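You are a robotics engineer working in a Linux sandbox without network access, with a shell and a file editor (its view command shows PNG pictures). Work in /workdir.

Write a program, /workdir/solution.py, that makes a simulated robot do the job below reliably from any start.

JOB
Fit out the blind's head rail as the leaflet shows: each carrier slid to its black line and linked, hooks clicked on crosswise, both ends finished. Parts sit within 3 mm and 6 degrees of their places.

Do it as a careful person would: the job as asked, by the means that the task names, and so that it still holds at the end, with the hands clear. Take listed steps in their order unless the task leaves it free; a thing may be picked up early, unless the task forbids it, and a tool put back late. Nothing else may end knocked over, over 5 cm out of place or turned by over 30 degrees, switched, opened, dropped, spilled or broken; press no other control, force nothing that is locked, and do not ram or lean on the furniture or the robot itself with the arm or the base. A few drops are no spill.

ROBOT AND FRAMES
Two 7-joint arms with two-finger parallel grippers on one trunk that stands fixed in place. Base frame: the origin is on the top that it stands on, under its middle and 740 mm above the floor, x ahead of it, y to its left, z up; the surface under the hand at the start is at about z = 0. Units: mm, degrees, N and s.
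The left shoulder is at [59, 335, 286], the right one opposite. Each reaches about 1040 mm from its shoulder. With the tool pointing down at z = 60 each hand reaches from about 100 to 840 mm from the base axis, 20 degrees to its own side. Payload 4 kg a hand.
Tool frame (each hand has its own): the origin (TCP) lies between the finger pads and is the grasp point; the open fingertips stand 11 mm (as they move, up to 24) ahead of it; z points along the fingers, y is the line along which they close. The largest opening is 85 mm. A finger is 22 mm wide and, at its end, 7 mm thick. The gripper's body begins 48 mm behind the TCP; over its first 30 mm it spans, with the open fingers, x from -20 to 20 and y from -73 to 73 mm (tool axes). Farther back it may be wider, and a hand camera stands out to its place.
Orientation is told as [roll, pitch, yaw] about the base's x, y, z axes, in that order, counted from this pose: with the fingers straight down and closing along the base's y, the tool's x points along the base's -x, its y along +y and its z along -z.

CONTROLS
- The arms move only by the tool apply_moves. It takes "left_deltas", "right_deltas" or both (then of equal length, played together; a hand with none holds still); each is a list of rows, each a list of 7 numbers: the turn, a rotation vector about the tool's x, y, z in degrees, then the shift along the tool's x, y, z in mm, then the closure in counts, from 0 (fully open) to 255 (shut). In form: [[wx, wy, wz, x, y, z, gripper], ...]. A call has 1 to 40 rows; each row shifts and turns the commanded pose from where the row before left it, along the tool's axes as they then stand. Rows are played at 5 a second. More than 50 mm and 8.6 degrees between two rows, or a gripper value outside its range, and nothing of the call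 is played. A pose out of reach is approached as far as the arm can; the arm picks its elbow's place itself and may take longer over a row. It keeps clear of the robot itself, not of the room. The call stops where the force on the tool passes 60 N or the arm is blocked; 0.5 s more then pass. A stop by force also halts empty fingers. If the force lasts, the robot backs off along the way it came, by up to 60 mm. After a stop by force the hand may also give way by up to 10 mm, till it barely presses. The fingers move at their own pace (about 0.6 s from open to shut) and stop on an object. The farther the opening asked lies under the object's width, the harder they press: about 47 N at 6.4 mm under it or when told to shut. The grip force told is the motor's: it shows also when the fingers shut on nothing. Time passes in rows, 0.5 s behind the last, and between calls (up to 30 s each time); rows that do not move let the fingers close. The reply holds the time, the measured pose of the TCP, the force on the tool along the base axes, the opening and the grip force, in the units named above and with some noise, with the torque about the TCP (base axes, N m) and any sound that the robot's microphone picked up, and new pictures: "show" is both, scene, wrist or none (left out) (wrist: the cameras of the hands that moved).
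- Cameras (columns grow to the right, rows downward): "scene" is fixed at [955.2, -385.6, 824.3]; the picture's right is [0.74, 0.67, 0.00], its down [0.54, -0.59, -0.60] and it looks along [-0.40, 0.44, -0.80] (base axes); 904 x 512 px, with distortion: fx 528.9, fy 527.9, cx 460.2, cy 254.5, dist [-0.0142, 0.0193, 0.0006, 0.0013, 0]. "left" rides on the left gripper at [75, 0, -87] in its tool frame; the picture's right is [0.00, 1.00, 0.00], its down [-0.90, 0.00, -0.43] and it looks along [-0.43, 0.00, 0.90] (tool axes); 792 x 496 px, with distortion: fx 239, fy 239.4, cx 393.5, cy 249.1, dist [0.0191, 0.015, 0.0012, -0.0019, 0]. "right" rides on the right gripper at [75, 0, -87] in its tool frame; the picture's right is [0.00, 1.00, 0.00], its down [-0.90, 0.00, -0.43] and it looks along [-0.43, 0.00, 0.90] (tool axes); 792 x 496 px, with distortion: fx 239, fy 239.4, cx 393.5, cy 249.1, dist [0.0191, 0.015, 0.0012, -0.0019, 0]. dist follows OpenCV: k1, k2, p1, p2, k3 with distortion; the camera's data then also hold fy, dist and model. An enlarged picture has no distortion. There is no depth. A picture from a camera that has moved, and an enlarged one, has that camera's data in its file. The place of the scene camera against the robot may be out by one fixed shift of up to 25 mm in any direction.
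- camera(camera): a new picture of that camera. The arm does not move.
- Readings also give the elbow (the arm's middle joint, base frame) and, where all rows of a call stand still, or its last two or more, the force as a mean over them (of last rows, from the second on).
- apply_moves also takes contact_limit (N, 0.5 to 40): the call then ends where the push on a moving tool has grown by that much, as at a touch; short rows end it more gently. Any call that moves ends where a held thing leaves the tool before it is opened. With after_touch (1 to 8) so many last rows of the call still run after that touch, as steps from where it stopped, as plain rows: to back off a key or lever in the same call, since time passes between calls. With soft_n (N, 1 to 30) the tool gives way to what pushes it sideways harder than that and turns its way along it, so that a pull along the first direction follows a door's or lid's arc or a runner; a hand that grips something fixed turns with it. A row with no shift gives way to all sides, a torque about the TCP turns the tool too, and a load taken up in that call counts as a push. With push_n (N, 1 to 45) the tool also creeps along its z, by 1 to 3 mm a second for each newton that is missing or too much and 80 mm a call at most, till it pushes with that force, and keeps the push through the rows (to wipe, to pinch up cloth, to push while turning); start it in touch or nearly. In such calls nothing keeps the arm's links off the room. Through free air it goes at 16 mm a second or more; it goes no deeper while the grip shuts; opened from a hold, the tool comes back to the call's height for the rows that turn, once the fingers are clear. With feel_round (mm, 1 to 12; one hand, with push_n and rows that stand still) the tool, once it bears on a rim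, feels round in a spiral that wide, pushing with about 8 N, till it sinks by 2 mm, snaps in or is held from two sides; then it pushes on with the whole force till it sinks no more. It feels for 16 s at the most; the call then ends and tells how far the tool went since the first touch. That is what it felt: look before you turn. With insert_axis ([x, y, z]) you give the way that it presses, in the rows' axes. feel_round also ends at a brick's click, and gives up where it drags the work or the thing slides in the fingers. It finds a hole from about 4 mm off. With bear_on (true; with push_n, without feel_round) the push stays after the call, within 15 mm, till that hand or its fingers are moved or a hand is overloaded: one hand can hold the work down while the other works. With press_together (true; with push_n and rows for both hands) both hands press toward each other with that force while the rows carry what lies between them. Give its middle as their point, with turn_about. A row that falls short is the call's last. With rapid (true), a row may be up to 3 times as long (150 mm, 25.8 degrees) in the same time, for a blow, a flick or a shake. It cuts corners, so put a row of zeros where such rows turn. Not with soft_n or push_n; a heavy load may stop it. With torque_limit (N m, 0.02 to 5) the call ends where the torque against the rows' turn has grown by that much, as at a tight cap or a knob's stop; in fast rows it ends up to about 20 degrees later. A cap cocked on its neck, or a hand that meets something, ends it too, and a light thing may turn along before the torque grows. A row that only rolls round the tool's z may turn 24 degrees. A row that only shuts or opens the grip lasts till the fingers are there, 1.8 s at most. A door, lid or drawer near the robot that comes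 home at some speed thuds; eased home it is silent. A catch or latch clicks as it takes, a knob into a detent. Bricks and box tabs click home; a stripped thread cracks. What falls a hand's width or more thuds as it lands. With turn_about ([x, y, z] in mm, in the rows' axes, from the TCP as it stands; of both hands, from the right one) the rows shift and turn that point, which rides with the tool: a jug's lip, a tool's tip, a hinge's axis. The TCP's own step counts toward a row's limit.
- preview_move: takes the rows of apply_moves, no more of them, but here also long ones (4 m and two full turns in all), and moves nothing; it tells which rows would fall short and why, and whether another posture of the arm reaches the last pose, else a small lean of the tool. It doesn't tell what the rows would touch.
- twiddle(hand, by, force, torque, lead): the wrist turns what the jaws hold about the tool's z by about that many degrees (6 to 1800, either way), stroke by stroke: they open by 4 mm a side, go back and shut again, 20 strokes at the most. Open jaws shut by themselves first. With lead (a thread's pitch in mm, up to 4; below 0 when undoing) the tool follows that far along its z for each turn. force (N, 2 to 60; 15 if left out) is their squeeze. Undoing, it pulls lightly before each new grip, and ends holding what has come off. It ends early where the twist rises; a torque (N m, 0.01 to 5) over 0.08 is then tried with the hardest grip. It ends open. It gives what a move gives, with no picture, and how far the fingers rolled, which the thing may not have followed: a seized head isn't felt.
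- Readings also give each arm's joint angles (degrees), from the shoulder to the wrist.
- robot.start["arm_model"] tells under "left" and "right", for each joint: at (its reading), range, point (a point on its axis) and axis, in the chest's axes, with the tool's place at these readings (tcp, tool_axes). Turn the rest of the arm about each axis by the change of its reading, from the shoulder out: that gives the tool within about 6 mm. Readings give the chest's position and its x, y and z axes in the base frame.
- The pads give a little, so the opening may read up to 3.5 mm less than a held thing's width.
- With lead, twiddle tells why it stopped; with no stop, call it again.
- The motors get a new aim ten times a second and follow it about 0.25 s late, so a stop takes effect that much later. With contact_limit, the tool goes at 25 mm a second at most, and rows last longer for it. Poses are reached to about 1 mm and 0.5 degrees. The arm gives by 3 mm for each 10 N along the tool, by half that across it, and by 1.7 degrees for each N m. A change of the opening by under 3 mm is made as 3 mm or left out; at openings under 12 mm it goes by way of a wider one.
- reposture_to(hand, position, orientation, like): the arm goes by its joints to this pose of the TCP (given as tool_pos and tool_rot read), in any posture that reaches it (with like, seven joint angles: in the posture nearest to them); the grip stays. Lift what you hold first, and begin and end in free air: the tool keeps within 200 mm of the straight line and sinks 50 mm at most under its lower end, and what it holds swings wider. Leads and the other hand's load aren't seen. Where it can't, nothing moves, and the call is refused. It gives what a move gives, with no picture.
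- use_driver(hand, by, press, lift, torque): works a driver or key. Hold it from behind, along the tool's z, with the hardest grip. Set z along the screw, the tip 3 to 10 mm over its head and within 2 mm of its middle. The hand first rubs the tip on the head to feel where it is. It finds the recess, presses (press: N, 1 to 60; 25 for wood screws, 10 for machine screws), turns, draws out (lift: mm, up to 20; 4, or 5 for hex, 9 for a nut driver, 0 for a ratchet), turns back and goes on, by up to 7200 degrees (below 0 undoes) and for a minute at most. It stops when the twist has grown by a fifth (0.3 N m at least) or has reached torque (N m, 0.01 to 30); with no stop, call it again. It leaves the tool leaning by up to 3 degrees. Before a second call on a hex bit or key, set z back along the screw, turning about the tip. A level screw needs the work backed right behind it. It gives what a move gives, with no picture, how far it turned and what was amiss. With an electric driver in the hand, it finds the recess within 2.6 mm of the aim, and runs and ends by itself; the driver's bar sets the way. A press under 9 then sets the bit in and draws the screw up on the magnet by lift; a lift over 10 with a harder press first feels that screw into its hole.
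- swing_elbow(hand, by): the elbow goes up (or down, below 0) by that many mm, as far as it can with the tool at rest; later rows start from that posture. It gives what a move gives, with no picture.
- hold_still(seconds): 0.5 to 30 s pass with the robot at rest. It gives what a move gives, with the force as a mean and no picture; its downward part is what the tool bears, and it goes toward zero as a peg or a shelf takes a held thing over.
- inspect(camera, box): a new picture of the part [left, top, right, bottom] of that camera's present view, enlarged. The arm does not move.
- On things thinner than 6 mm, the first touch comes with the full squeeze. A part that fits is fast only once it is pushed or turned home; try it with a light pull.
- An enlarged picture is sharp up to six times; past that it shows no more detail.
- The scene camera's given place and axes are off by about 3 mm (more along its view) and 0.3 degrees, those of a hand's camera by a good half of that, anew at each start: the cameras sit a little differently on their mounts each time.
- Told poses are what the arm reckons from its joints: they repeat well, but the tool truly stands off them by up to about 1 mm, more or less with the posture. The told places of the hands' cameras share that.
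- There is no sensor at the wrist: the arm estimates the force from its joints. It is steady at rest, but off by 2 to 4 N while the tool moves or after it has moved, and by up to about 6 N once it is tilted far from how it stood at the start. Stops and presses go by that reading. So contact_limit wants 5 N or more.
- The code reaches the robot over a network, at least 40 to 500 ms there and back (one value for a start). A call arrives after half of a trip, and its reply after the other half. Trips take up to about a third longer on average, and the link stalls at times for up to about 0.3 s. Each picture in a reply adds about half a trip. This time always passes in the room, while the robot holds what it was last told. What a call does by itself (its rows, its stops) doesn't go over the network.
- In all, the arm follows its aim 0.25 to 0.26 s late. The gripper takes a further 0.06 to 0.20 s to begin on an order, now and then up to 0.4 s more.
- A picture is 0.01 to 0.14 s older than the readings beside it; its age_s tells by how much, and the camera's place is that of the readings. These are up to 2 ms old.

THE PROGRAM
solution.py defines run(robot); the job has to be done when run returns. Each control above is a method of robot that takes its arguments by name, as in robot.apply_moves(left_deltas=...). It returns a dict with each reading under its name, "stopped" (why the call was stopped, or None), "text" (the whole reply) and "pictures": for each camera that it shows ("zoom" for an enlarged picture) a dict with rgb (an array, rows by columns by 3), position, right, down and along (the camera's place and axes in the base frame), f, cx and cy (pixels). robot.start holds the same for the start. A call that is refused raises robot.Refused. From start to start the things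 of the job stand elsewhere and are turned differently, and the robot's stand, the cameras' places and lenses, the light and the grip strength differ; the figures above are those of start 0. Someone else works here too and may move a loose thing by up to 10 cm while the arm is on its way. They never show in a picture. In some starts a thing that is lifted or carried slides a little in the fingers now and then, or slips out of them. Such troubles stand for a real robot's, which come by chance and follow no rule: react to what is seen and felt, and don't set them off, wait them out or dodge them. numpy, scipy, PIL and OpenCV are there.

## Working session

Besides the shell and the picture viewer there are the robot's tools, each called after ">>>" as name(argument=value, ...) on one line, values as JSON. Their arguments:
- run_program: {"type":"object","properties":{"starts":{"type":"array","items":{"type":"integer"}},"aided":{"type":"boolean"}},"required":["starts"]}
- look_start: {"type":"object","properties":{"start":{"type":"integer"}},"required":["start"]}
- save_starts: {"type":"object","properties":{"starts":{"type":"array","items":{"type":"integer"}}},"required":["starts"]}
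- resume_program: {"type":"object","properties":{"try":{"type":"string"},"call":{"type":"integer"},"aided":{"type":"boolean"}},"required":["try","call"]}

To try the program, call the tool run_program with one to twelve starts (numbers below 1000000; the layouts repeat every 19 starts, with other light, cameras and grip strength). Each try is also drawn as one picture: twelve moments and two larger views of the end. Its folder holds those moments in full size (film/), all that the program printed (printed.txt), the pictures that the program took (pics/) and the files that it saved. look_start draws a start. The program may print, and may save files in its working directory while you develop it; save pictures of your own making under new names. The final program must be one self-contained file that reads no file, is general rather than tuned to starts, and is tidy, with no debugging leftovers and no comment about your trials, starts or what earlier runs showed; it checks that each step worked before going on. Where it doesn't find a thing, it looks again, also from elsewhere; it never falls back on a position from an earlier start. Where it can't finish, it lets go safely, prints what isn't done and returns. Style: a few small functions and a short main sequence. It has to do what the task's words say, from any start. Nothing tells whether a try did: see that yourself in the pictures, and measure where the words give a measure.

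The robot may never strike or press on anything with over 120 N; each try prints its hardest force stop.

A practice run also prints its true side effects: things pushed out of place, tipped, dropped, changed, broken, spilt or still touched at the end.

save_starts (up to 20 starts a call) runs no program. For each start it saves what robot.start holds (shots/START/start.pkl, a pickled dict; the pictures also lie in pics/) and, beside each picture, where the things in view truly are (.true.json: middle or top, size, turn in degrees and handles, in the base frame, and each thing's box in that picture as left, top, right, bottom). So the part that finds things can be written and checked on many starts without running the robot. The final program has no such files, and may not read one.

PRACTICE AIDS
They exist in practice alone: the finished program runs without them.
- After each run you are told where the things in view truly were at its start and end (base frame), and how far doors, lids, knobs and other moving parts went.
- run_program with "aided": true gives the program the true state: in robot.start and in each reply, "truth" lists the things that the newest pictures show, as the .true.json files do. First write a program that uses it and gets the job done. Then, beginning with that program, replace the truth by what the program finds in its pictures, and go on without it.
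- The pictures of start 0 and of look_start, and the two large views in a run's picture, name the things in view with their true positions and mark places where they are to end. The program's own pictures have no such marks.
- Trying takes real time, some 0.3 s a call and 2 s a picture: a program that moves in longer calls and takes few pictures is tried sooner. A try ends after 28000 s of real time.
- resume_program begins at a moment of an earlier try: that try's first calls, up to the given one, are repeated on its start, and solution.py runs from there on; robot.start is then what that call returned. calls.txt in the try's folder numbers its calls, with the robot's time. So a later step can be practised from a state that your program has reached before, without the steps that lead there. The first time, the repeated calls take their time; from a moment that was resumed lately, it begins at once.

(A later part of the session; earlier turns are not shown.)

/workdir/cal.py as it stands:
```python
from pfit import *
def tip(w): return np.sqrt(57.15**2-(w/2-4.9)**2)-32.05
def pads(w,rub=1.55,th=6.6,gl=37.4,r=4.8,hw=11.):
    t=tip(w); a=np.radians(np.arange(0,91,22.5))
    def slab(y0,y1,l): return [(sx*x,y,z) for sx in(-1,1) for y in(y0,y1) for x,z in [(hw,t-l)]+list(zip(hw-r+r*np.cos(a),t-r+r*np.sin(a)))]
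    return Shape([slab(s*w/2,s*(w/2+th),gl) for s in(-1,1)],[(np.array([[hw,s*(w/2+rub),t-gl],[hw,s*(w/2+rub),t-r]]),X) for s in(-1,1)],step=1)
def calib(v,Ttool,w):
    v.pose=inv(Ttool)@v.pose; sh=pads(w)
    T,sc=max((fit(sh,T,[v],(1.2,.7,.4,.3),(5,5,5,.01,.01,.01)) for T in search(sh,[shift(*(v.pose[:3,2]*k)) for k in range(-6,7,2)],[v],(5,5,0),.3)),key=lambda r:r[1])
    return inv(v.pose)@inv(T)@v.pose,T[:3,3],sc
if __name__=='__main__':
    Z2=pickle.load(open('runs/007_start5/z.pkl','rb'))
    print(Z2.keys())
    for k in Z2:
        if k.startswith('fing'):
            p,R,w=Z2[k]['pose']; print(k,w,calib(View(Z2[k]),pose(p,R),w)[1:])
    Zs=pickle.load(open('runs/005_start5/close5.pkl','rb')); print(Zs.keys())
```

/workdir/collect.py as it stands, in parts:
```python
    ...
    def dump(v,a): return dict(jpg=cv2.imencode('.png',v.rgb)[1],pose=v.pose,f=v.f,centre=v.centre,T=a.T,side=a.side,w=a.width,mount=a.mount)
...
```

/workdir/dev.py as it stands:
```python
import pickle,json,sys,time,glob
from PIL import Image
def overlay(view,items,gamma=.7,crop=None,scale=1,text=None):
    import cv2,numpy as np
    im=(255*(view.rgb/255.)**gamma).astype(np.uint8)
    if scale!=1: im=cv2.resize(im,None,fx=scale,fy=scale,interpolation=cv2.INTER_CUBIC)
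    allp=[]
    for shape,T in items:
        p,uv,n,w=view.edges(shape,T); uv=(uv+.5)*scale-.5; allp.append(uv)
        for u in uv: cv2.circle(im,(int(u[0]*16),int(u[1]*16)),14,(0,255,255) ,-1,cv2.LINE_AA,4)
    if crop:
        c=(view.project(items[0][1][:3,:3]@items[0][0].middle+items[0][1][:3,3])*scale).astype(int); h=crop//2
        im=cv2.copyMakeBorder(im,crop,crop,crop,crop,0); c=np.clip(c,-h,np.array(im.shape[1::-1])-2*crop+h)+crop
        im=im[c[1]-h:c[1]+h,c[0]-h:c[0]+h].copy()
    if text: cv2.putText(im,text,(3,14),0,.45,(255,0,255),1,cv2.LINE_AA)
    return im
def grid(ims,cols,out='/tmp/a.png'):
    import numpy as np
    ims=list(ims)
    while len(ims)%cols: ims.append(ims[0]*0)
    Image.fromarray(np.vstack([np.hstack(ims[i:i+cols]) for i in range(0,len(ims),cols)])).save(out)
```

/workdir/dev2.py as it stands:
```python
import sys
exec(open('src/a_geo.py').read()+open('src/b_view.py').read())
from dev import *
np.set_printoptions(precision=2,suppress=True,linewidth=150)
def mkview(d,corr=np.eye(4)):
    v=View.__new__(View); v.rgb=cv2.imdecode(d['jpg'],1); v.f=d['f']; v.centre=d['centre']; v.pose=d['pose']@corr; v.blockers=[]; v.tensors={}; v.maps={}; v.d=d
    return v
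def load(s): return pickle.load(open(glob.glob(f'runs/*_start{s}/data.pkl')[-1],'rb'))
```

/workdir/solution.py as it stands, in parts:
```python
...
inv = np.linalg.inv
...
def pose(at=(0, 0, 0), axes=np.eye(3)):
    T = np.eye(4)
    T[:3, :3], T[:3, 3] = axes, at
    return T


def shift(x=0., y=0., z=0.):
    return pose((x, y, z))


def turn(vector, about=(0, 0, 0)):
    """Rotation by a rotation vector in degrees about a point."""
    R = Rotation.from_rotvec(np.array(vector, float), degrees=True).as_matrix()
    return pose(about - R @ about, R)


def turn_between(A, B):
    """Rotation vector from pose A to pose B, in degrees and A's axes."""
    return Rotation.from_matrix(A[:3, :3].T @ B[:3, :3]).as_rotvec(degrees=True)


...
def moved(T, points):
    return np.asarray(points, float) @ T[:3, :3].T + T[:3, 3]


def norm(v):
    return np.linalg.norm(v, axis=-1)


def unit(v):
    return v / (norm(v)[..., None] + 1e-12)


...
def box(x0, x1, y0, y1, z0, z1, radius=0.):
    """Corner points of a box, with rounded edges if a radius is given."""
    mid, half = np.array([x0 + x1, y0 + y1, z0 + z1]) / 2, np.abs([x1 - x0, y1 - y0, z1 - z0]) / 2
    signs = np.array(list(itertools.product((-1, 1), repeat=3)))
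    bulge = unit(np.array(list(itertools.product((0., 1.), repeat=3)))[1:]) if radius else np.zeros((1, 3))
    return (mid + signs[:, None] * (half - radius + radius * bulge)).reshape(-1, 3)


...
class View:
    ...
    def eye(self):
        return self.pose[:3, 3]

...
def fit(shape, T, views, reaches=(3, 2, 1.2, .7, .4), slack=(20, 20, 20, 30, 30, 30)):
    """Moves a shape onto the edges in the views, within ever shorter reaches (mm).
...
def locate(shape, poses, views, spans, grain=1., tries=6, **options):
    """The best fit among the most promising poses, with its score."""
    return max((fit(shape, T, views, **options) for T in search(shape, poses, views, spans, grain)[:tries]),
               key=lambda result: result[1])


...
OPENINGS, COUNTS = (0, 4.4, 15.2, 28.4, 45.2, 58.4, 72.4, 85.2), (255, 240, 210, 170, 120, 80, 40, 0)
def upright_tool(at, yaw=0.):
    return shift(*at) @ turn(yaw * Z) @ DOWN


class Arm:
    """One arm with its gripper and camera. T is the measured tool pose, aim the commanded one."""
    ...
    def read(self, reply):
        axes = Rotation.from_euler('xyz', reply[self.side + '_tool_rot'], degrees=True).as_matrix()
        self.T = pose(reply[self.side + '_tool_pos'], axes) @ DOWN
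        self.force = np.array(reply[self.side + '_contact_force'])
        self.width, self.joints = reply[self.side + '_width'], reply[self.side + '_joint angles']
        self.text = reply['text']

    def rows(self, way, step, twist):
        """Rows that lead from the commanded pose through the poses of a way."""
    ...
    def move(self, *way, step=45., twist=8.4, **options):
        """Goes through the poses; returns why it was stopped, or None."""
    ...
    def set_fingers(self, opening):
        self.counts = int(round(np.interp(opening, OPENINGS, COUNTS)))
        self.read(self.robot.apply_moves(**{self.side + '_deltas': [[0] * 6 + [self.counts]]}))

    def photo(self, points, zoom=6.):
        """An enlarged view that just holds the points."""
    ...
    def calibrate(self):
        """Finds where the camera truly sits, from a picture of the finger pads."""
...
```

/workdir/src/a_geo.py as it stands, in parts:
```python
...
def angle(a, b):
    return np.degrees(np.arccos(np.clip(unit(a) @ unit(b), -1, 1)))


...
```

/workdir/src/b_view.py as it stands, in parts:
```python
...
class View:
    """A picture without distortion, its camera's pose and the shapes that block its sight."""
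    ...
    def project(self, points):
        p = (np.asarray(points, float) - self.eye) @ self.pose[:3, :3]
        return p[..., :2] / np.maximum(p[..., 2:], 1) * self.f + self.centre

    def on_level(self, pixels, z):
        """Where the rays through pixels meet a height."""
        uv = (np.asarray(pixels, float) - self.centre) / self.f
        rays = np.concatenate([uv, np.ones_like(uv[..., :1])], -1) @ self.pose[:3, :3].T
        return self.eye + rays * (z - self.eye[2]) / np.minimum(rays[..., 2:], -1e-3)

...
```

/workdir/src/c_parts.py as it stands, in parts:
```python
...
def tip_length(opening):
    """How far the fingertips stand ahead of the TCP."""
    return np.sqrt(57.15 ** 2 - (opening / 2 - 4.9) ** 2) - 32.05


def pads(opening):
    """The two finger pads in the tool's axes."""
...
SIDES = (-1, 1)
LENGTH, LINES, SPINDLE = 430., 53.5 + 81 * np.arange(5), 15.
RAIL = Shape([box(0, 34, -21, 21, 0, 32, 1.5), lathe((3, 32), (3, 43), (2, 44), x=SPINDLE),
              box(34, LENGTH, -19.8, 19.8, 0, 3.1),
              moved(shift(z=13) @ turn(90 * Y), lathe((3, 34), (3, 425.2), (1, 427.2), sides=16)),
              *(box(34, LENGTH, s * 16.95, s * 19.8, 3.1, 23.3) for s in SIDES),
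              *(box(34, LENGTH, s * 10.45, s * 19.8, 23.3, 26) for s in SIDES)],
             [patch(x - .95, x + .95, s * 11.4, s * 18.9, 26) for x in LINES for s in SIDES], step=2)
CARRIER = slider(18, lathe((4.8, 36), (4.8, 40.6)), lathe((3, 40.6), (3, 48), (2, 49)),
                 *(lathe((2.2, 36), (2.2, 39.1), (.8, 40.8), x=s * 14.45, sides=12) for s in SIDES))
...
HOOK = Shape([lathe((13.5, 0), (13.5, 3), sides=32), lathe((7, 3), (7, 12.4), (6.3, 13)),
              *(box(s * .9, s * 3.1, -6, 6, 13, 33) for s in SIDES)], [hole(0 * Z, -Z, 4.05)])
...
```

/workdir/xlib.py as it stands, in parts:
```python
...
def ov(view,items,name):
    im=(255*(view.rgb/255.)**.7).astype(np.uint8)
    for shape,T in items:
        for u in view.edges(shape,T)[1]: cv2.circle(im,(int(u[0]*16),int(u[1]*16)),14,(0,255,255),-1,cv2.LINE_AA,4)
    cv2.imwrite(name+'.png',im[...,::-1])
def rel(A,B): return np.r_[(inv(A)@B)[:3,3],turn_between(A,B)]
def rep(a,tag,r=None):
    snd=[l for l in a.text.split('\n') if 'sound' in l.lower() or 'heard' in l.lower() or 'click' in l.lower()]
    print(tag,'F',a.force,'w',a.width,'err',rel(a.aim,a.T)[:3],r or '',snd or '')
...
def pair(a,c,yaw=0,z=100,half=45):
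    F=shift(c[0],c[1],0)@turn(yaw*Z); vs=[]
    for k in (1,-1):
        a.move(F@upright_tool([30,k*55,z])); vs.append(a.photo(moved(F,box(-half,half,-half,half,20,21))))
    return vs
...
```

View /tmp/a.png

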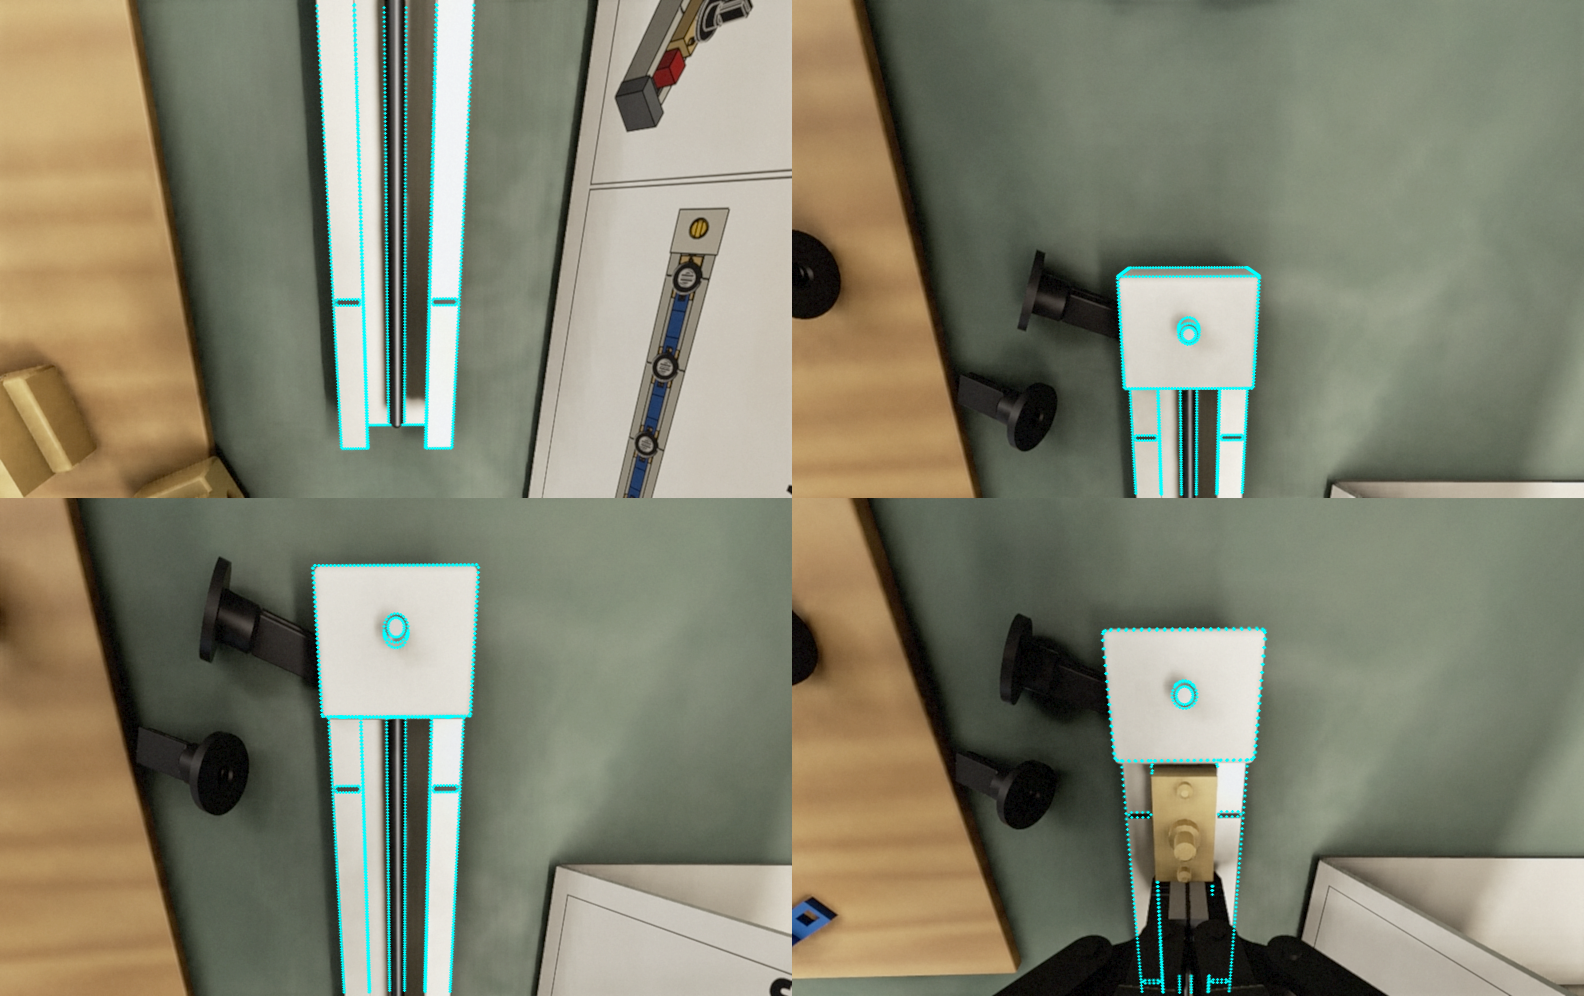

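```bash
cd /workdir && sed -i 's/53.5 + 81 \* np.arange(5), 15\./np.linspace(54.2, 379.5, 5), 14.8/; s/box(0, 34, -21, 21, 0, 32, 1.5)/box(0, 34, -20.7, 20.7, 0, 32)/' src/c_parts.py && cat >> xlib.py <<'E'
def arms_at(robot,start):
    now=robot.start; robot.start=pickle.load(open(f'/workdir/shots/{start}/start.pkl','rb'))
    A=[Arm(robot,s) for s in('left','right')]
    for a in A: a.read(now); a.aim=a.T; a.counts=int(round(np.interp(a.width,OPENINGS,COUNTS)))
    return A
def extra(a): return [l for l in a.text.split('\n') if not l.startswith(('left_','right_','chest','clock','left joints','right joints'))]
E
cat > x1.py <<'E'
def run(robot):
    L,R=arms_at(robot,5)
    L.move(upright_tool([450,100,250],60),upright_tool([450,400,250],30)); print(L.calibrate(),R.calibrate())
    rail=pose([371,-234.2,0])@turn(90.08*Z)
    R.move(upright_tool([450,-400,200],-20))
    c=np.array([498,-338,24.]); vs=pair(R,c)
    T,s=locate(HOOK,[shift(c[0],c[1],8)@turn(a*Z) for a in range(0,180,10)],vs,(8,8,2)); print('hook',T[:3,3],turn_between(np.eye(4),T),s)
    T=T if T[1,0]>0 else T@turn(180*Z)
    G=upright_tool([0,0,14+tip_length(6)],90)
    R.set_fingers(25)
    R.move(T@shift(z=40)@G); r=R.move(T@G,contact_limit=8); rep(R,'down',r); print(R.joints)
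    R.set_fingers(0); rep(R,'grip')
    hold=inv(R.T)@T
    R.move(shift(z=90)@R.aim)
    C=rail@shift(LINES[0]+1,0,3.1)
    R.move(C@shift(0,0,49+35)@inv(hold))
    v=R.photo(moved(C,box(-45,45,-25,25,20,100))); v.blockers=[(pads(R.width),R.T)]
    T,s=fit(HOOK,R.T@hold,[v],slack=(.3,3,3,5,.5,.5)); print('held',rel(R.T@hold,T),s); hold=inv(R.T)@T
    v.blockers+=[(HOOK,T),(RAIL,rail)]
    C2,s=fit(CARRIER,C,[v],slack=(9,9,.5,.01,.01,1)); print('carrier',rel(C,C2),s); v.blockers.pop(1); ov(v,[(HOOK,T),(CARRIER,C2)],'hook')
    C=C2
    R.move(C@shift(0,0,51)@inv(hold)); print('off',rel(C,R.T@hold))
    for i in range(14):
        r=R.move(shift(z=-1.5)@R.aim); print(rel(C,R.T@hold)[:3],R.force,r,extra(R))
        if R.force[2]>45: break
    v=R.photo(moved(C,box(-45,45,-25,25,20,70))); ov(v,[(HOOK,R.T@hold)],'hook2')
    R.move(C@shift(0,0,41)@inv(hold)); rep(R,'relax')
    R.set_fingers(25); R.move(shift(z=60)@R.aim); rep(R,'up')
    v=R.photo(moved(C,box(-45,45,-25,25,20,70))); T,s=fit(HOOK,C@shift(z=40.6),[v]); print('seat',rel(C,T),s); ov(v,[(HOOK,T)],'hook3')
E
cat src/*.py xlib.py x1.py > solution.py; tail -2 runs/011_start5/calls.txt
```

```text
57 75.9 s apply_moves
58 77.2 s apply_moves
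```

>>> resume_program(try="011_start5", call=58, aided=true)

```text
start 5: the program ran to its end; ended at 124 s after 37 calls; force stops 0; side effects: none; picture: runs/012_start5/film.png
truly, at the start (base frame, mm): blind head rail middle [370.0, -20.0, 22.0], turned 90.0 degrees; slat carrier middle [635.0, 275.0, 28.0], turned 81.0 degrees; slat carrier middle [508.0, 188.0, 33.0], turned -78.0 degrees; slat carrier middle [452.0, 227.0, 33.0], turned 23.0 degrees; slat carrier middle [482.0, 310.0, 33.0], turned -136.0 degrees; slat carrier middle [576.0, 13.0, 30.0], turned 68.0 degrees; red end stop middle [638.0, 77.0, 7.0], turned -170.0 degrees; grey end plug middle [572.0, 215.0, 24.0], turned 90.0 degrees; blue spacer link middle [555.0, -302.0, 15.0], turned 95.0 degrees; blue spacer link middle [361.0, -319.0, 7.0], turned -175.0 degrees; blue spacer link middle [562.0, -191.0, 15.0], turned -115.0 degrees; blue spacer link middle [565.0, -110.0, 15.0], turned -148.0 degrees; black slat hook middle [498.0, -338.0, 25.0], turned 91.0 degrees; black slat hook middle [508.0, -236.0, 16.0], turned -6.0 degrees; black slat hook middle [410.0, -223.0, 9.0], turned 98.0 degrees; black slat hook middle [442.0, -188.0, 8.0], turned -17.0 degrees
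truly, at the end (base frame, mm): blind head rail middle [370.0, -20.0, 22.0], turned 90.0 degrees; slat carrier middle [635.0, 275.0, 28.0], turned 81.0 degrees; slat carrier middle [508.0, 188.0, 33.0], turned -78.0 degrees; slat carrier middle [452.0, 227.0, 33.0], turned 23.0 degrees; slat carrier middle [370.0, -180.0, 28.0], turned -90.0 degrees; slat carrier middle [576.0, 13.0, 30.0], turned 68.0 degrees; red end stop middle [638.0, 77.0, 7.0], turned -170.0 degrees; grey end plug middle [572.0, 215.0, 24.0], turned 90.0 degrees; blue spacer link middle [555.0, -302.0, 15.0], turned 95.0 degrees; blue spacer link middle [361.0, -319.0, 7.0], turned -175.0 degrees; blue spacer link middle [562.0, -191.0, 15.0], turned -115.0 degrees; blue spacer link middle [565.0, -110.0, 15.0], turned -148.0 degrees; black slat hook middle [498.0, -338.0, 25.0], turned 91.0 degrees; black slat hook middle [508.0, -236.0, 16.0], turned -6.0 degrees; black slat hook middle [410.0, -223.0, 9.0], turned 98.0 degrees; black slat hook middle [442.0, -188.0, 8.0], turned -17.0 degrees
0.7782519066807366 0.8255638016003994
hook [ 497.96 -338.34    7.73] [-0.55 -0.29 91.9 ] 0.7644761768383835
down F [-1.3 -0.5  0.7] w 25.2 err [ 19.46  36.3  -25.81]  
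[33.6, 95.1, 117.1, 103.8, -88.8, 117.5, -175.4]
grip F [-1.5 -0.5  0.8] w 0.0 err [ 19.36  36.2  -25.81]  
held [0. 0. 0. 0. 0. 0.] 0.0
carrier [-2.91  0.01  0.02 -0.   -0.   -0.17] 0.7549998565234929
off [-369.97  -55.11   77.94    0.29    0.77  113.49]
[-370.05  -55.09   77.25] [0.9 0.7 0. ] None []
[-370.15  -55.19   76.05] [0.7 0.4 0.1] None []
[-370.27  -55.41   74.54] [0.8 0.2 0.3] None []
[-370.27  -55.21   72.44] [ 0.3 -0.1  0.2] None []
[-370.17  -55.31   71.24] [0.4 0.  0.1] None []
[-369.87  -55.31   69.14] [0.7 0.3 0. ] None []
[-369.97  -55.21   68.04] [ 0.4  0.2 -0.2] None []
[-369.97  -55.01   67.14] [ 0.4  0.1 -0.2] None []
[-369.87  -55.31   65.04] [ 0.   0.3 -0.3] None []
[-369.97  -55.21   64.04] [ 0.3  0.4 -0.1] None []
[-369.97  -55.41   61.54] [-0.2  0.7 -0.1] None []
[-369.95  -55.39   60.75] [0.  0.5 0.1] None []
[-370.25  -55.19   59.85] [-0.1  0.5  0.1] None []
[-369.97  -55.11   57.64] [0.1 0.4 0.3] None []
relax F [-0.6  0.6 -1. ] w 0.0 err [-300.4   -63.67  -27.32]  
up F [ 0.6  0.5 -1.2] w 24.8 err [-299.88  -64.11  -27.92]  
seat [11.57  3.72 32.11  5.63  4.69  0.29] 0.3055623246105738
```

```bash
cd /workdir && python - <<'E'
import pickle,numpy as np
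s=pickle.load(open('shots/5/start.pkl','rb'))
print(s['arm_model']['left']['range'], s['arm_model']['right']['range'])
E
cat >> xlib.py <<'E'
def wrist(a,T): return T[:3,3]-a.length*T[:3,2]-a.shoulder
def twist_of(a,T):
    f=T[:3,:3].T@unit(wrist(a,T)*[1,1,0]); return np.degrees(np.arctan2(f[1],f[0]))
def tool_at(a,span,z,tw):
    x=unit(np.cross(z,np.cross(span*[1,1,0],z))); return pose(a.shoulder+span+a.length*z,np.c_[x,np.cross(z,x),z])@turn(-tw*Z)
def route(a,A,B):
    wa,wb=wrist(a,A),wrist(a,B); ta,tb=twist_of(a,A),twist_of(a,B)
    pa,pb=[np.array([np.arctan2(w[1],w[0]),norm(w[:2]),w[2]]) for w in(wa,wb)]
    out=[]
    for s in np.arange(1,7)/6:
        p=pa+s*(pb-pa); out.append(tool_at(a,np.array([p[1]*np.cos(p[0]),p[1]*np.sin(p[0]),p[2]]),unit(A[:3,2]*(1-s)+s*B[:3,2]),ta+s*(tb-ta)))
    return out
E
cat > x1.py <<'E'
def run(robot):
    L,R=Arm(robot,'left'),Arm(robot,'right')
    D={'k':[],'hand':[]}
    for a in (L,R): a.move(pose([*a.T[:2,3],335],a.T[:3,:3]))
    print(L.calibrate(),R.calibrate())
    R.move(*route(R,R.aim,upright_tool([200,-660,300],90)))
    seed=int(robot.start['left_tool_pos'][0]*10); rng=np.random.default_rng(seed)
    L.move(*route(L,L.aim,upright_tool([550,300,200],90)))
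    for i in range(45):
        while 1:
            p=np.array([rng.uniform(250,760),rng.uniform(-250,600),170]); b=rng.uniform(0,2*np.pi); t=np.radians(rng.choice([0,25,50,60]))
            z=np.array([np.sin(t)*np.cos(b),np.sin(t)*np.sin(b),-np.cos(t)]); w=p-L.length*z-L.shoulder
            if 300<norm(w)<720 and (min(p[0],(w+L.shoulder)[0]+100)>520 or min(p[1],(w+L.shoulder)[1])>430): break
        B=tool_at(L,w,z,rng.uniform(-160,160)); way=route(L,L.aim,B)
        pv=robot.preview_move(left_deltas=L.rows(way,1000,90))
        ok='short' not in pv['text']
        if i<2 or not ok: print(pv['text'][:250].replace('\n',' | '))
        if ok:
            r=L.move(*way); D['k'].append((B,L.T,L.joints,r,True))
            if r: print('stopped',r); break
        else: D['k'].append((B,None,None,pv['text'],False))
    pickle.dump(D,open('kin.pkl','wb'))
E
cat src/*.py xlib.py x1.py > solution.py
```

```text
[[-175.0, 175.0], [-126.0, 126.0], [-175.0, 175.0], [2.0, 145.0], [-175.0, 175.0], [-117.0, 117.0], [-175.0, 175.0]] [[-175.0, 175.0], [-126.0, 126.0], [-175.0, 175.0], [2.0, 145.0], [-175.0, 175.0], [-117.0, 117.0], [-175.0, 175.0]]
```

>>> run_program(starts=[5,3], aided=true)

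```text
start 5: the program ran to its end; ended at 250 s after 99 calls; force stops 0; side effects: none; picture: runs/013_start5/film.png
truly, at the start (base frame, mm): blind head rail middle [370.0, -20.0, 22.0], turned 90.0 degrees; slat carrier middle [635.0, 275.0, 28.0], turned 81.0 degrees; slat carrier middle [508.0, 188.0, 33.0], turned -78.0 degrees; slat carrier middle [452.0, 227.0, 33.0], turned 23.0 degrees; slat carrier middle [482.0, 310.0, 33.0], turned -136.0 degrees; slat carrier middle [576.0, 13.0, 30.0], turned 68.0 degrees; red end stop middle [638.0, 77.0, 7.0], turned -170.0 degrees; grey end plug middle [572.0, 215.0, 24.0], turned 90.0 degrees; blue spacer link middle [555.0, -302.0, 15.0], turned 95.0 degrees; blue spacer link middle [361.0, -319.0, 7.0], turned -175.0 degrees; blue spacer link middle [562.0, -191.0, 15.0], turned -115.0 degrees; blue spacer link middle [565.0, -110.0, 15.0], turned -148.0 degrees; black slat hook middle [498.0, -338.0, 25.0], turned 91.0 degrees; black slat hook middle [508.0, -236.0, 16.0], turned -6.0 degrees; black slat hook middle [410.0, -223.0, 9.0], turned 98.0 degrees; black slat hook middle [442.0, -188.0, 8.0], turned -17.0 degrees
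truly, at the end (base frame, mm): blind head rail middle [370.0, -20.0, 22.0], turned 90.0 degrees; slat carrier middle [635.0, 275.0, 28.0], turned 81.0 degrees; slat carrier middle [508.0, 188.0, 33.0], turned -78.0 degrees; slat carrier middle [452.0, 227.0, 33.0], turned 23.0 degrees; slat carrier middle [482.0, 310.0, 33.0], turned -136.0 degrees; slat carrier middle [576.0, 13.0, 30.0], turned 68.0 degrees; red end stop middle [638.0, 77.0, 7.0], turned -170.0 degrees; grey end plug middle [572.0, 215.0, 24.0], turned 90.0 degrees; blue spacer link middle [555.0, -302.0, 15.0], turned 95.0 degrees; blue spacer link middle [361.0, -319.0, 7.0], turned -175.0 degrees; blue spacer link middle [562.0, -191.0, 15.0], turned -115.0 degrees; blue spacer link middle [565.0, -110.0, 15.0], turned -148.0 degrees; black slat hook middle [498.0, -338.0, 25.0], turned 91.0 degrees; black slat hook middle [508.0, -236.0, 16.0], turned -6.0 degrees; black slat hook middle [410.0, -223.0, 9.0], turned 98.0 degrees; black slat hook middle [442.0, -188.0, 8.0], turned -17.0 degrees
0.8061982433110917 0.847648808285521
every row is in reach
every row is in reach

start 3: the program ran to its end; ended at 30 s after 12 calls; force stops 0; side effects: rail leaflet is still touched; picture: runs/013_start3/film.png
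truly, at the start (base frame, mm): blind head rail middle [370.0, 80.0, 22.0], turned 90.0 degrees; slat carrier middle [486.0, 428.0, 30.0], turned -150.0 degrees; slat carrier middle [402.0, 347.0, 25.0], turned -135.0 degrees; slat carrier middle [419.0, 186.0, 25.0], turned 84.0 degrees; slat carrier middle [493.0, 326.0, 33.0], turned -85.0 degrees; slat carrier middle [604.0, 162.0, 33.0], turned 169.0 degrees; red end stop middle [644.0, 248.0, 7.0], turned -162.0 degrees; grey end plug middle [625.0, 436.0, 12.0], turned 41.0 degrees; blue spacer link middle [331.0, -183.0, 7.0], turned 60.0 degrees; blue spacer link middle [546.0, -158.0, 15.0], turned -163.0 degrees; blue spacer link middle [565.0, -80.0, 15.0], turned 180.0 degrees; blue spacer link middle [579.0, -16.0, 15.0], turned 121.0 degrees; black slat hook middle [419.0, -192.0, 8.0], turned -89.0 degrees; black slat hook middle [418.0, -239.0, 8.0], turned 150.0 degrees; black slat hook middle [562.0, -250.0, 15.0], turned -67.0 degrees; black slat hook middle [515.0, 13.0, 16.0], turned -154.0 degrees
truly, at the end (base frame, mm): blind head rail middle [370.0, 80.0, 22.0], turned 90.0 degrees; slat carrier middle [486.0, 428.0, 30.0], turned -150.0 degrees; slat carrier middle [402.0, 347.0, 25.0], turned -135.0 degrees; slat carrier middle [419.0, 186.0, 25.0], turned 84.0 degrees; slat carrier middle [493.0, 326.0, 33.0], turned -85.0 degrees; slat carrier middle [604.0, 162.0, 33.0], turned 169.0 degrees; red end stop middle [644.0, 248.0, 7.0], turned -162.0 degrees; grey end plug middle [625.0, 436.0, 12.0], turned 41.0 degrees; blue spacer link middle [331.0, -183.0, 7.0], turned 60.0 degrees; blue spacer link middle [546.0, -158.0, 15.0], turned -163.0 degrees; blue spacer link middle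 [565.0, -80.0, 15.0], turned 180.0 degrees; blue spacer link middle [579.0, -16.0, 15.0], turned 121.0 degrees; black slat hook middle [419.0, -192.0, 8.0], turned -89.0 degrees; black slat hook middle [418.0, -239.0, 8.0], turned 150.0 degrees; black slat hook middle [562.0, -250.0, 15.0], turned -67.0 degrees; black slat hook middle [515.0, 13.0, 16.0], turned -154.0 degrees
0.8111856256717859 0.8494770633184494
every row is in reach
every row is in reach
stopped stopped in row 37 (left hand): the arm was blocked (upper arm on something outside); the commanded pose is now the measured one
```

```bash
cd /workdir && cat > t1.py <<'E'
from dev2 import *
for s in (3,5):
  D=pickle.load(open(f'runs/013_start{s}/kin.pkl','rb')); S=np.array([60,335,286.])
  for B,T,q,r,ok in D['k']:
    z=B[:3,2]; w=B[:3,3]-309.5*z-S; d=norm(w); ah=unit(w); dn=unit(ah*ah[2]-Z); c=(d*d+314**2-421**2)/(2*d*314); f=c*ah+np.sqrt(1-c*c)*dn
    fl=B[:3,:3].T@f; h=B[:3,:3].T@unit(w*[1,1,0]); side=unit(np.cross(Z,w)); fw=np.cross(side,Z)
    print('d%4.0f out%4.0f side%4.0f | bend%4.0f tw%5.0f twh%5.0f'%(d,np.degrees(np.arcsin(z@fw)),np.degrees(np.arcsin(z@side)),angle(f,z),-np.degrees(np.arctan2(fl[1],fl[0])),-np.degrees(np.arctan2(h[1],h[0]))),np.round(q).astype(int),'err%.1f'%norm((T-B)[:3,3]))
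E
python t1.py
```

```text
d 442 out  15 side  20 | bend  36 tw -155 twh -131 [  33   29   38  109    2   30 -124] err0.7
d 324 out  58 side   9 | bend  46 tw   -2 twh  155 [ 33  80  98 130  45 -73  66] err20.2
d 573 out -11 side  22 | bend  74 tw -157 twh -145 [  53   49   55   81  -14   71 -126] err0.6
d 527 out   0 side   0 | bend  59 tw  121 twh  121 [-17  34 -20  89  13  60 112] err0.4
d 477 out  -1 side -25 | bend  56 tw  -48 twh  -67 [-19  31  25 101 -43  63 -37] err0.7
d 669 out  19 side  16 | bend  58 tw   95 twh  100 [32 55 -6 50 25 58 93] err0.6
d 706 out -31 side -44 | bend 111 tw  -52 twh  -65 [-18  74 -10  32 -40 110 -54] err0.7
d 674 out   0 side   0 | bend  79 tw   95 twh   95 [-28  54 -13  46  11  80  90] err0.4
d 623 out -60 side   2 | bend 116 tw -148 twh -146 [ -17   62   31   65  -11  117 -129] err0.6
d 549 out -49 side  -6 | bend  99 tw  165 twh  159 [-68  72 -75  82  29 109 116] err1.1
d 548 out   0 side   0 | bend  61 tw  -78 twh  -78 [ 11  35 -15  85  10  61 -85] err0.9
d 535 out  40 side -36 | bend  37 tw  -10 twh  -79 [ -9  64 -55  87 -11   1 -72] err1.0
d 627 out -12 side  47 | bend  83 tw -170 twh -148 [  80   68   65   67   -7   69 -136] err1.4
d 546 out   0 side   0 | bend  61 tw  -27 twh  -27 [ 17  34  17  86 -11  61 -17] err1.8
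d 613 out   0 side   0 | bend  69 tw    1 twh    1 [21 43  7 69 -5 68  5] err1.7
d 470 out  39 side  26 | bend  27 tw -159 twh  -81 [ 26  45  43 103 -17  -2 -56] err1.6
d 452 out -33 side -33 | bend  79 tw -175 twh  154 [-90  83 -96 103  34  79 106] err1.4
d 601 out -17 side  18 | bend  83 tw   55 twh   63 [-30  55 -52  70  50  98  33] err0.7
d 567 out   0 side   0 | bend  63 tw -154 twh -154 [  -4   38  -13   80    9   64 -160] err1.4
d 476 out -10 side -23 | bend  63 tw  124 twh  107 [-94  63 -87  98  41  72  61] err1.2
d 711 out -12 side  21 | bend  99 tw  -60 twh  -59 [  1  66 -29  29  46 103 -66] err1.8
d 709 out -17 side -18 | bend 103 tw  102 twh  100 [-17  72 -66  30  38 106  84] err1.5
d 618 out -14 side -21 | bend  82 tw   37 twh   29 [-60  59 -56  65  21  82   9] err1.8
d 632 out  16 side  19 | bend  54 tw  -82 twh  -73 [ 41  50 -21  64  42  58 -92] err2.5
d 509 out   0 side   0 | bend  57 tw   36 twh   36 [-56  38 -47  92  30  63  11] err1.5
d 678 out   0 side   0 | bend  80 tw  123 twh  123 [-32  64 -58  45  50  89 103] err1.7
d 657 out   0 side   0 | bend  76 tw   18 twh   18 [ 18  58 -49  54  40  82  -2] err1.6
d 700 out   0 side   0 | bend  85 tw   63 twh   63 [  5  65 -52  36  45  91  48] err2.2
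d 629 out   0 side   0 | bend  71 tw   51 twh   51 [-28  55 -51  62  40  79  28] err2.2
d 708 out   0 side   0 | bend  88 tw  -70 twh  -70 [ 32  62 -32  33  28  89 -79] err2.0
d 613 out   3 side  50 | bend  68 tw   77 twh  103 [ 35  58 -31  68  78  82  70] err1.6
d 593 out   7 side  49 | bend  62 tw -125 twh  -95 [  11   52   -5   74   63   64 -126] err1.5
d 307 out  -5 side -25 | bend  48 tw   45 twh   19 [-116   41  -88  131   25   43  -23] err1.3
d 524 out   0 side   0 | bend  58 tw   36 twh   36 [-33  51 -69  89  48  75  -3] err1.7
d 718 out   0 side   0 | bend  91 tw -137 twh -137 [  12   65  -28   26   25   92 -143] err1.9
d 414 out   0 side   0 | bend  49 tw  103 twh  103 [-93  50 -86 111  53  74  50] err0.9
d 693 out   0 side   0 | bend  84 tw   37 twh   37 [-22  66 -61  37  53  93  19] err1.1
d 652 out   0 side   0 | bend  75 tw   85 twh   85 [  3  64 -70  55  58  90  57] err1.6
d 694 out   0 side   0 | bend  84 tw -100 twh -100 [  -6   62  -40   38   35   88 -113] err1.4
d 713 out   2 side  50 | bend  82 tw  121 twh  129 [ 36  73 -34  32  83  89 116] err2.4
d 686 out -25 side  -3 | bend 104 tw   85 twh   85 [ -5  66 -56  42  38 110  66] err1.4
d 686 out -10 side  48 | bend  88 tw   74 twh   87 [ 44  68 -35  45  77 100  67] err3.1
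d 581 out -18 side -45 | bend  82 tw  150 twh  123 [-77  80 -86  74  31  74  96] err1.1
d 705 out -22 side -12 | bend 106 tw  -83 twh  -85 [-30  64 -24  32   7 106 -90] err1.6
d 705 out   0 side   0 | bend  87 tw  -36 twh  -36 [ 32  62 -32  35  28  88 -46] err2.3
d 572 out   0 side   0 | bend  64 tw   82 twh   82 [-33  49 -54  78  39  73  54] err0.9
d 633 out -25 side  -0 | bend  94 tw  -46 twh  -46 [-28  51 -18  61  12  95 -54] err1.2
```

View /workdir/runs/013_start3/film.png

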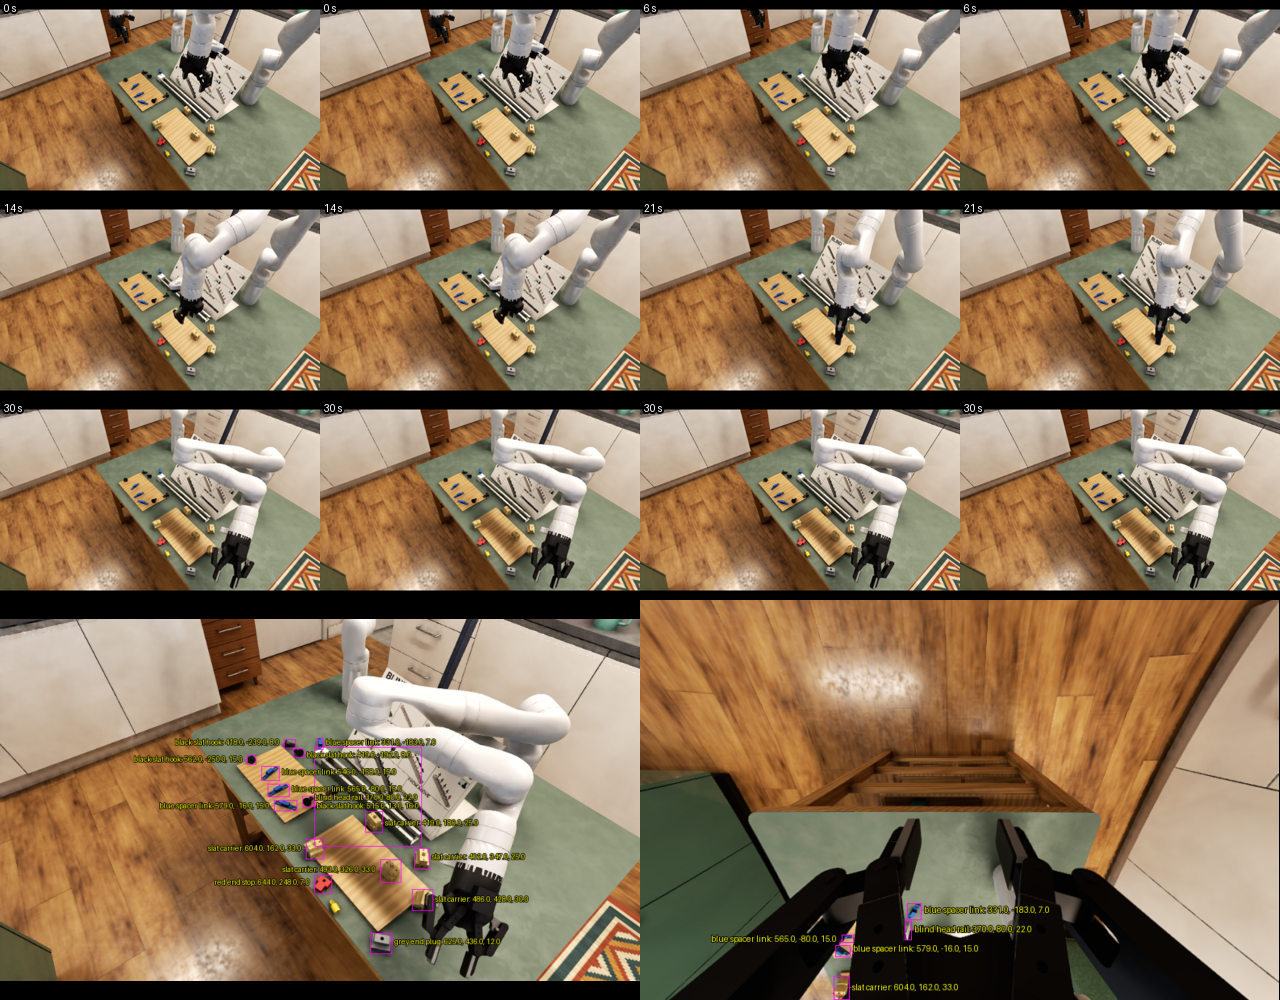

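```bash
cd /workdir && cat > t1.py <<'E'
from cal import *
D=load(19); C={d['side']:calib(mkview(d),d['T'],50.3)[0] for d in D['fing'][::2]}
vs=[mkview(d,C[d['side']]) for d in D['survey']]
a=vs[1].on_level([301,238],0); b=vs[3].on_level([415,299],0); print(a,b,norm(a-b))
def plane(v,p,q):
    r=[v.pose[:3,:3]@np.r_[(np.array(u)-v.centre)/v.f,1] for u in(p,q)]; return unit(np.cross(*r))
e=unit(a-b)
for v,p,q in((vs[1],(301,238),(251,0)),(vs[3],(415,299),(301,0))):
    u=unit(np.cross(plane(v,p,q),e)); u*=np.sign(u[2]); print(u,np.degrees(np.arcsin(u[2])))
sc=View(D['start']['pictures']['scene'])
print(sc.project([a,b])); 
for l in (280,300,320,340): print(l,sc.project([a+l*u,b+l*u]).ravel())
ims=[cv2.resize(sc.rgb[20:340,130:470],None,fx=2,fy=2,interpolation=cv2.INTER_CUBIC)]
for s in (7,3): 
    r=pickle.load(open(f'shots/{s}/start.pkl','rb'))['pictures']['scene']['rgb']; x=(130,400)[s==3]; ims.append(cv2.resize(r[20:340,x:x+340],None,fx=2,fy=2,interpolation=cv2.INTER_CUBIC))
grid(ims,3)
print('back',vs[1].on_level([327,0],0), (vs[1].on_level([327,0],0)-a)@e)
E
python t1.py
```

```text
[352.62 177.17   0.  ] [ 380.91 -242.66    0.  ] 420.77954947029974
[-0.47 -0.03  0.88] 61.616388655038925
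[-0.52 -0.03  0.86] 58.86780822222233
[[441.88 206.99]
 [257.39 327.69]]
280 [382.54  69.89 162.51 168.65]
300 [377.9   59.17 154.93 155.94]
320 [373.2   48.32 147.23 143.03]
340 [368.44  37.33 139.4  129.91]
back [207.19 167.03   0.  ] -0.3379529303636283
```

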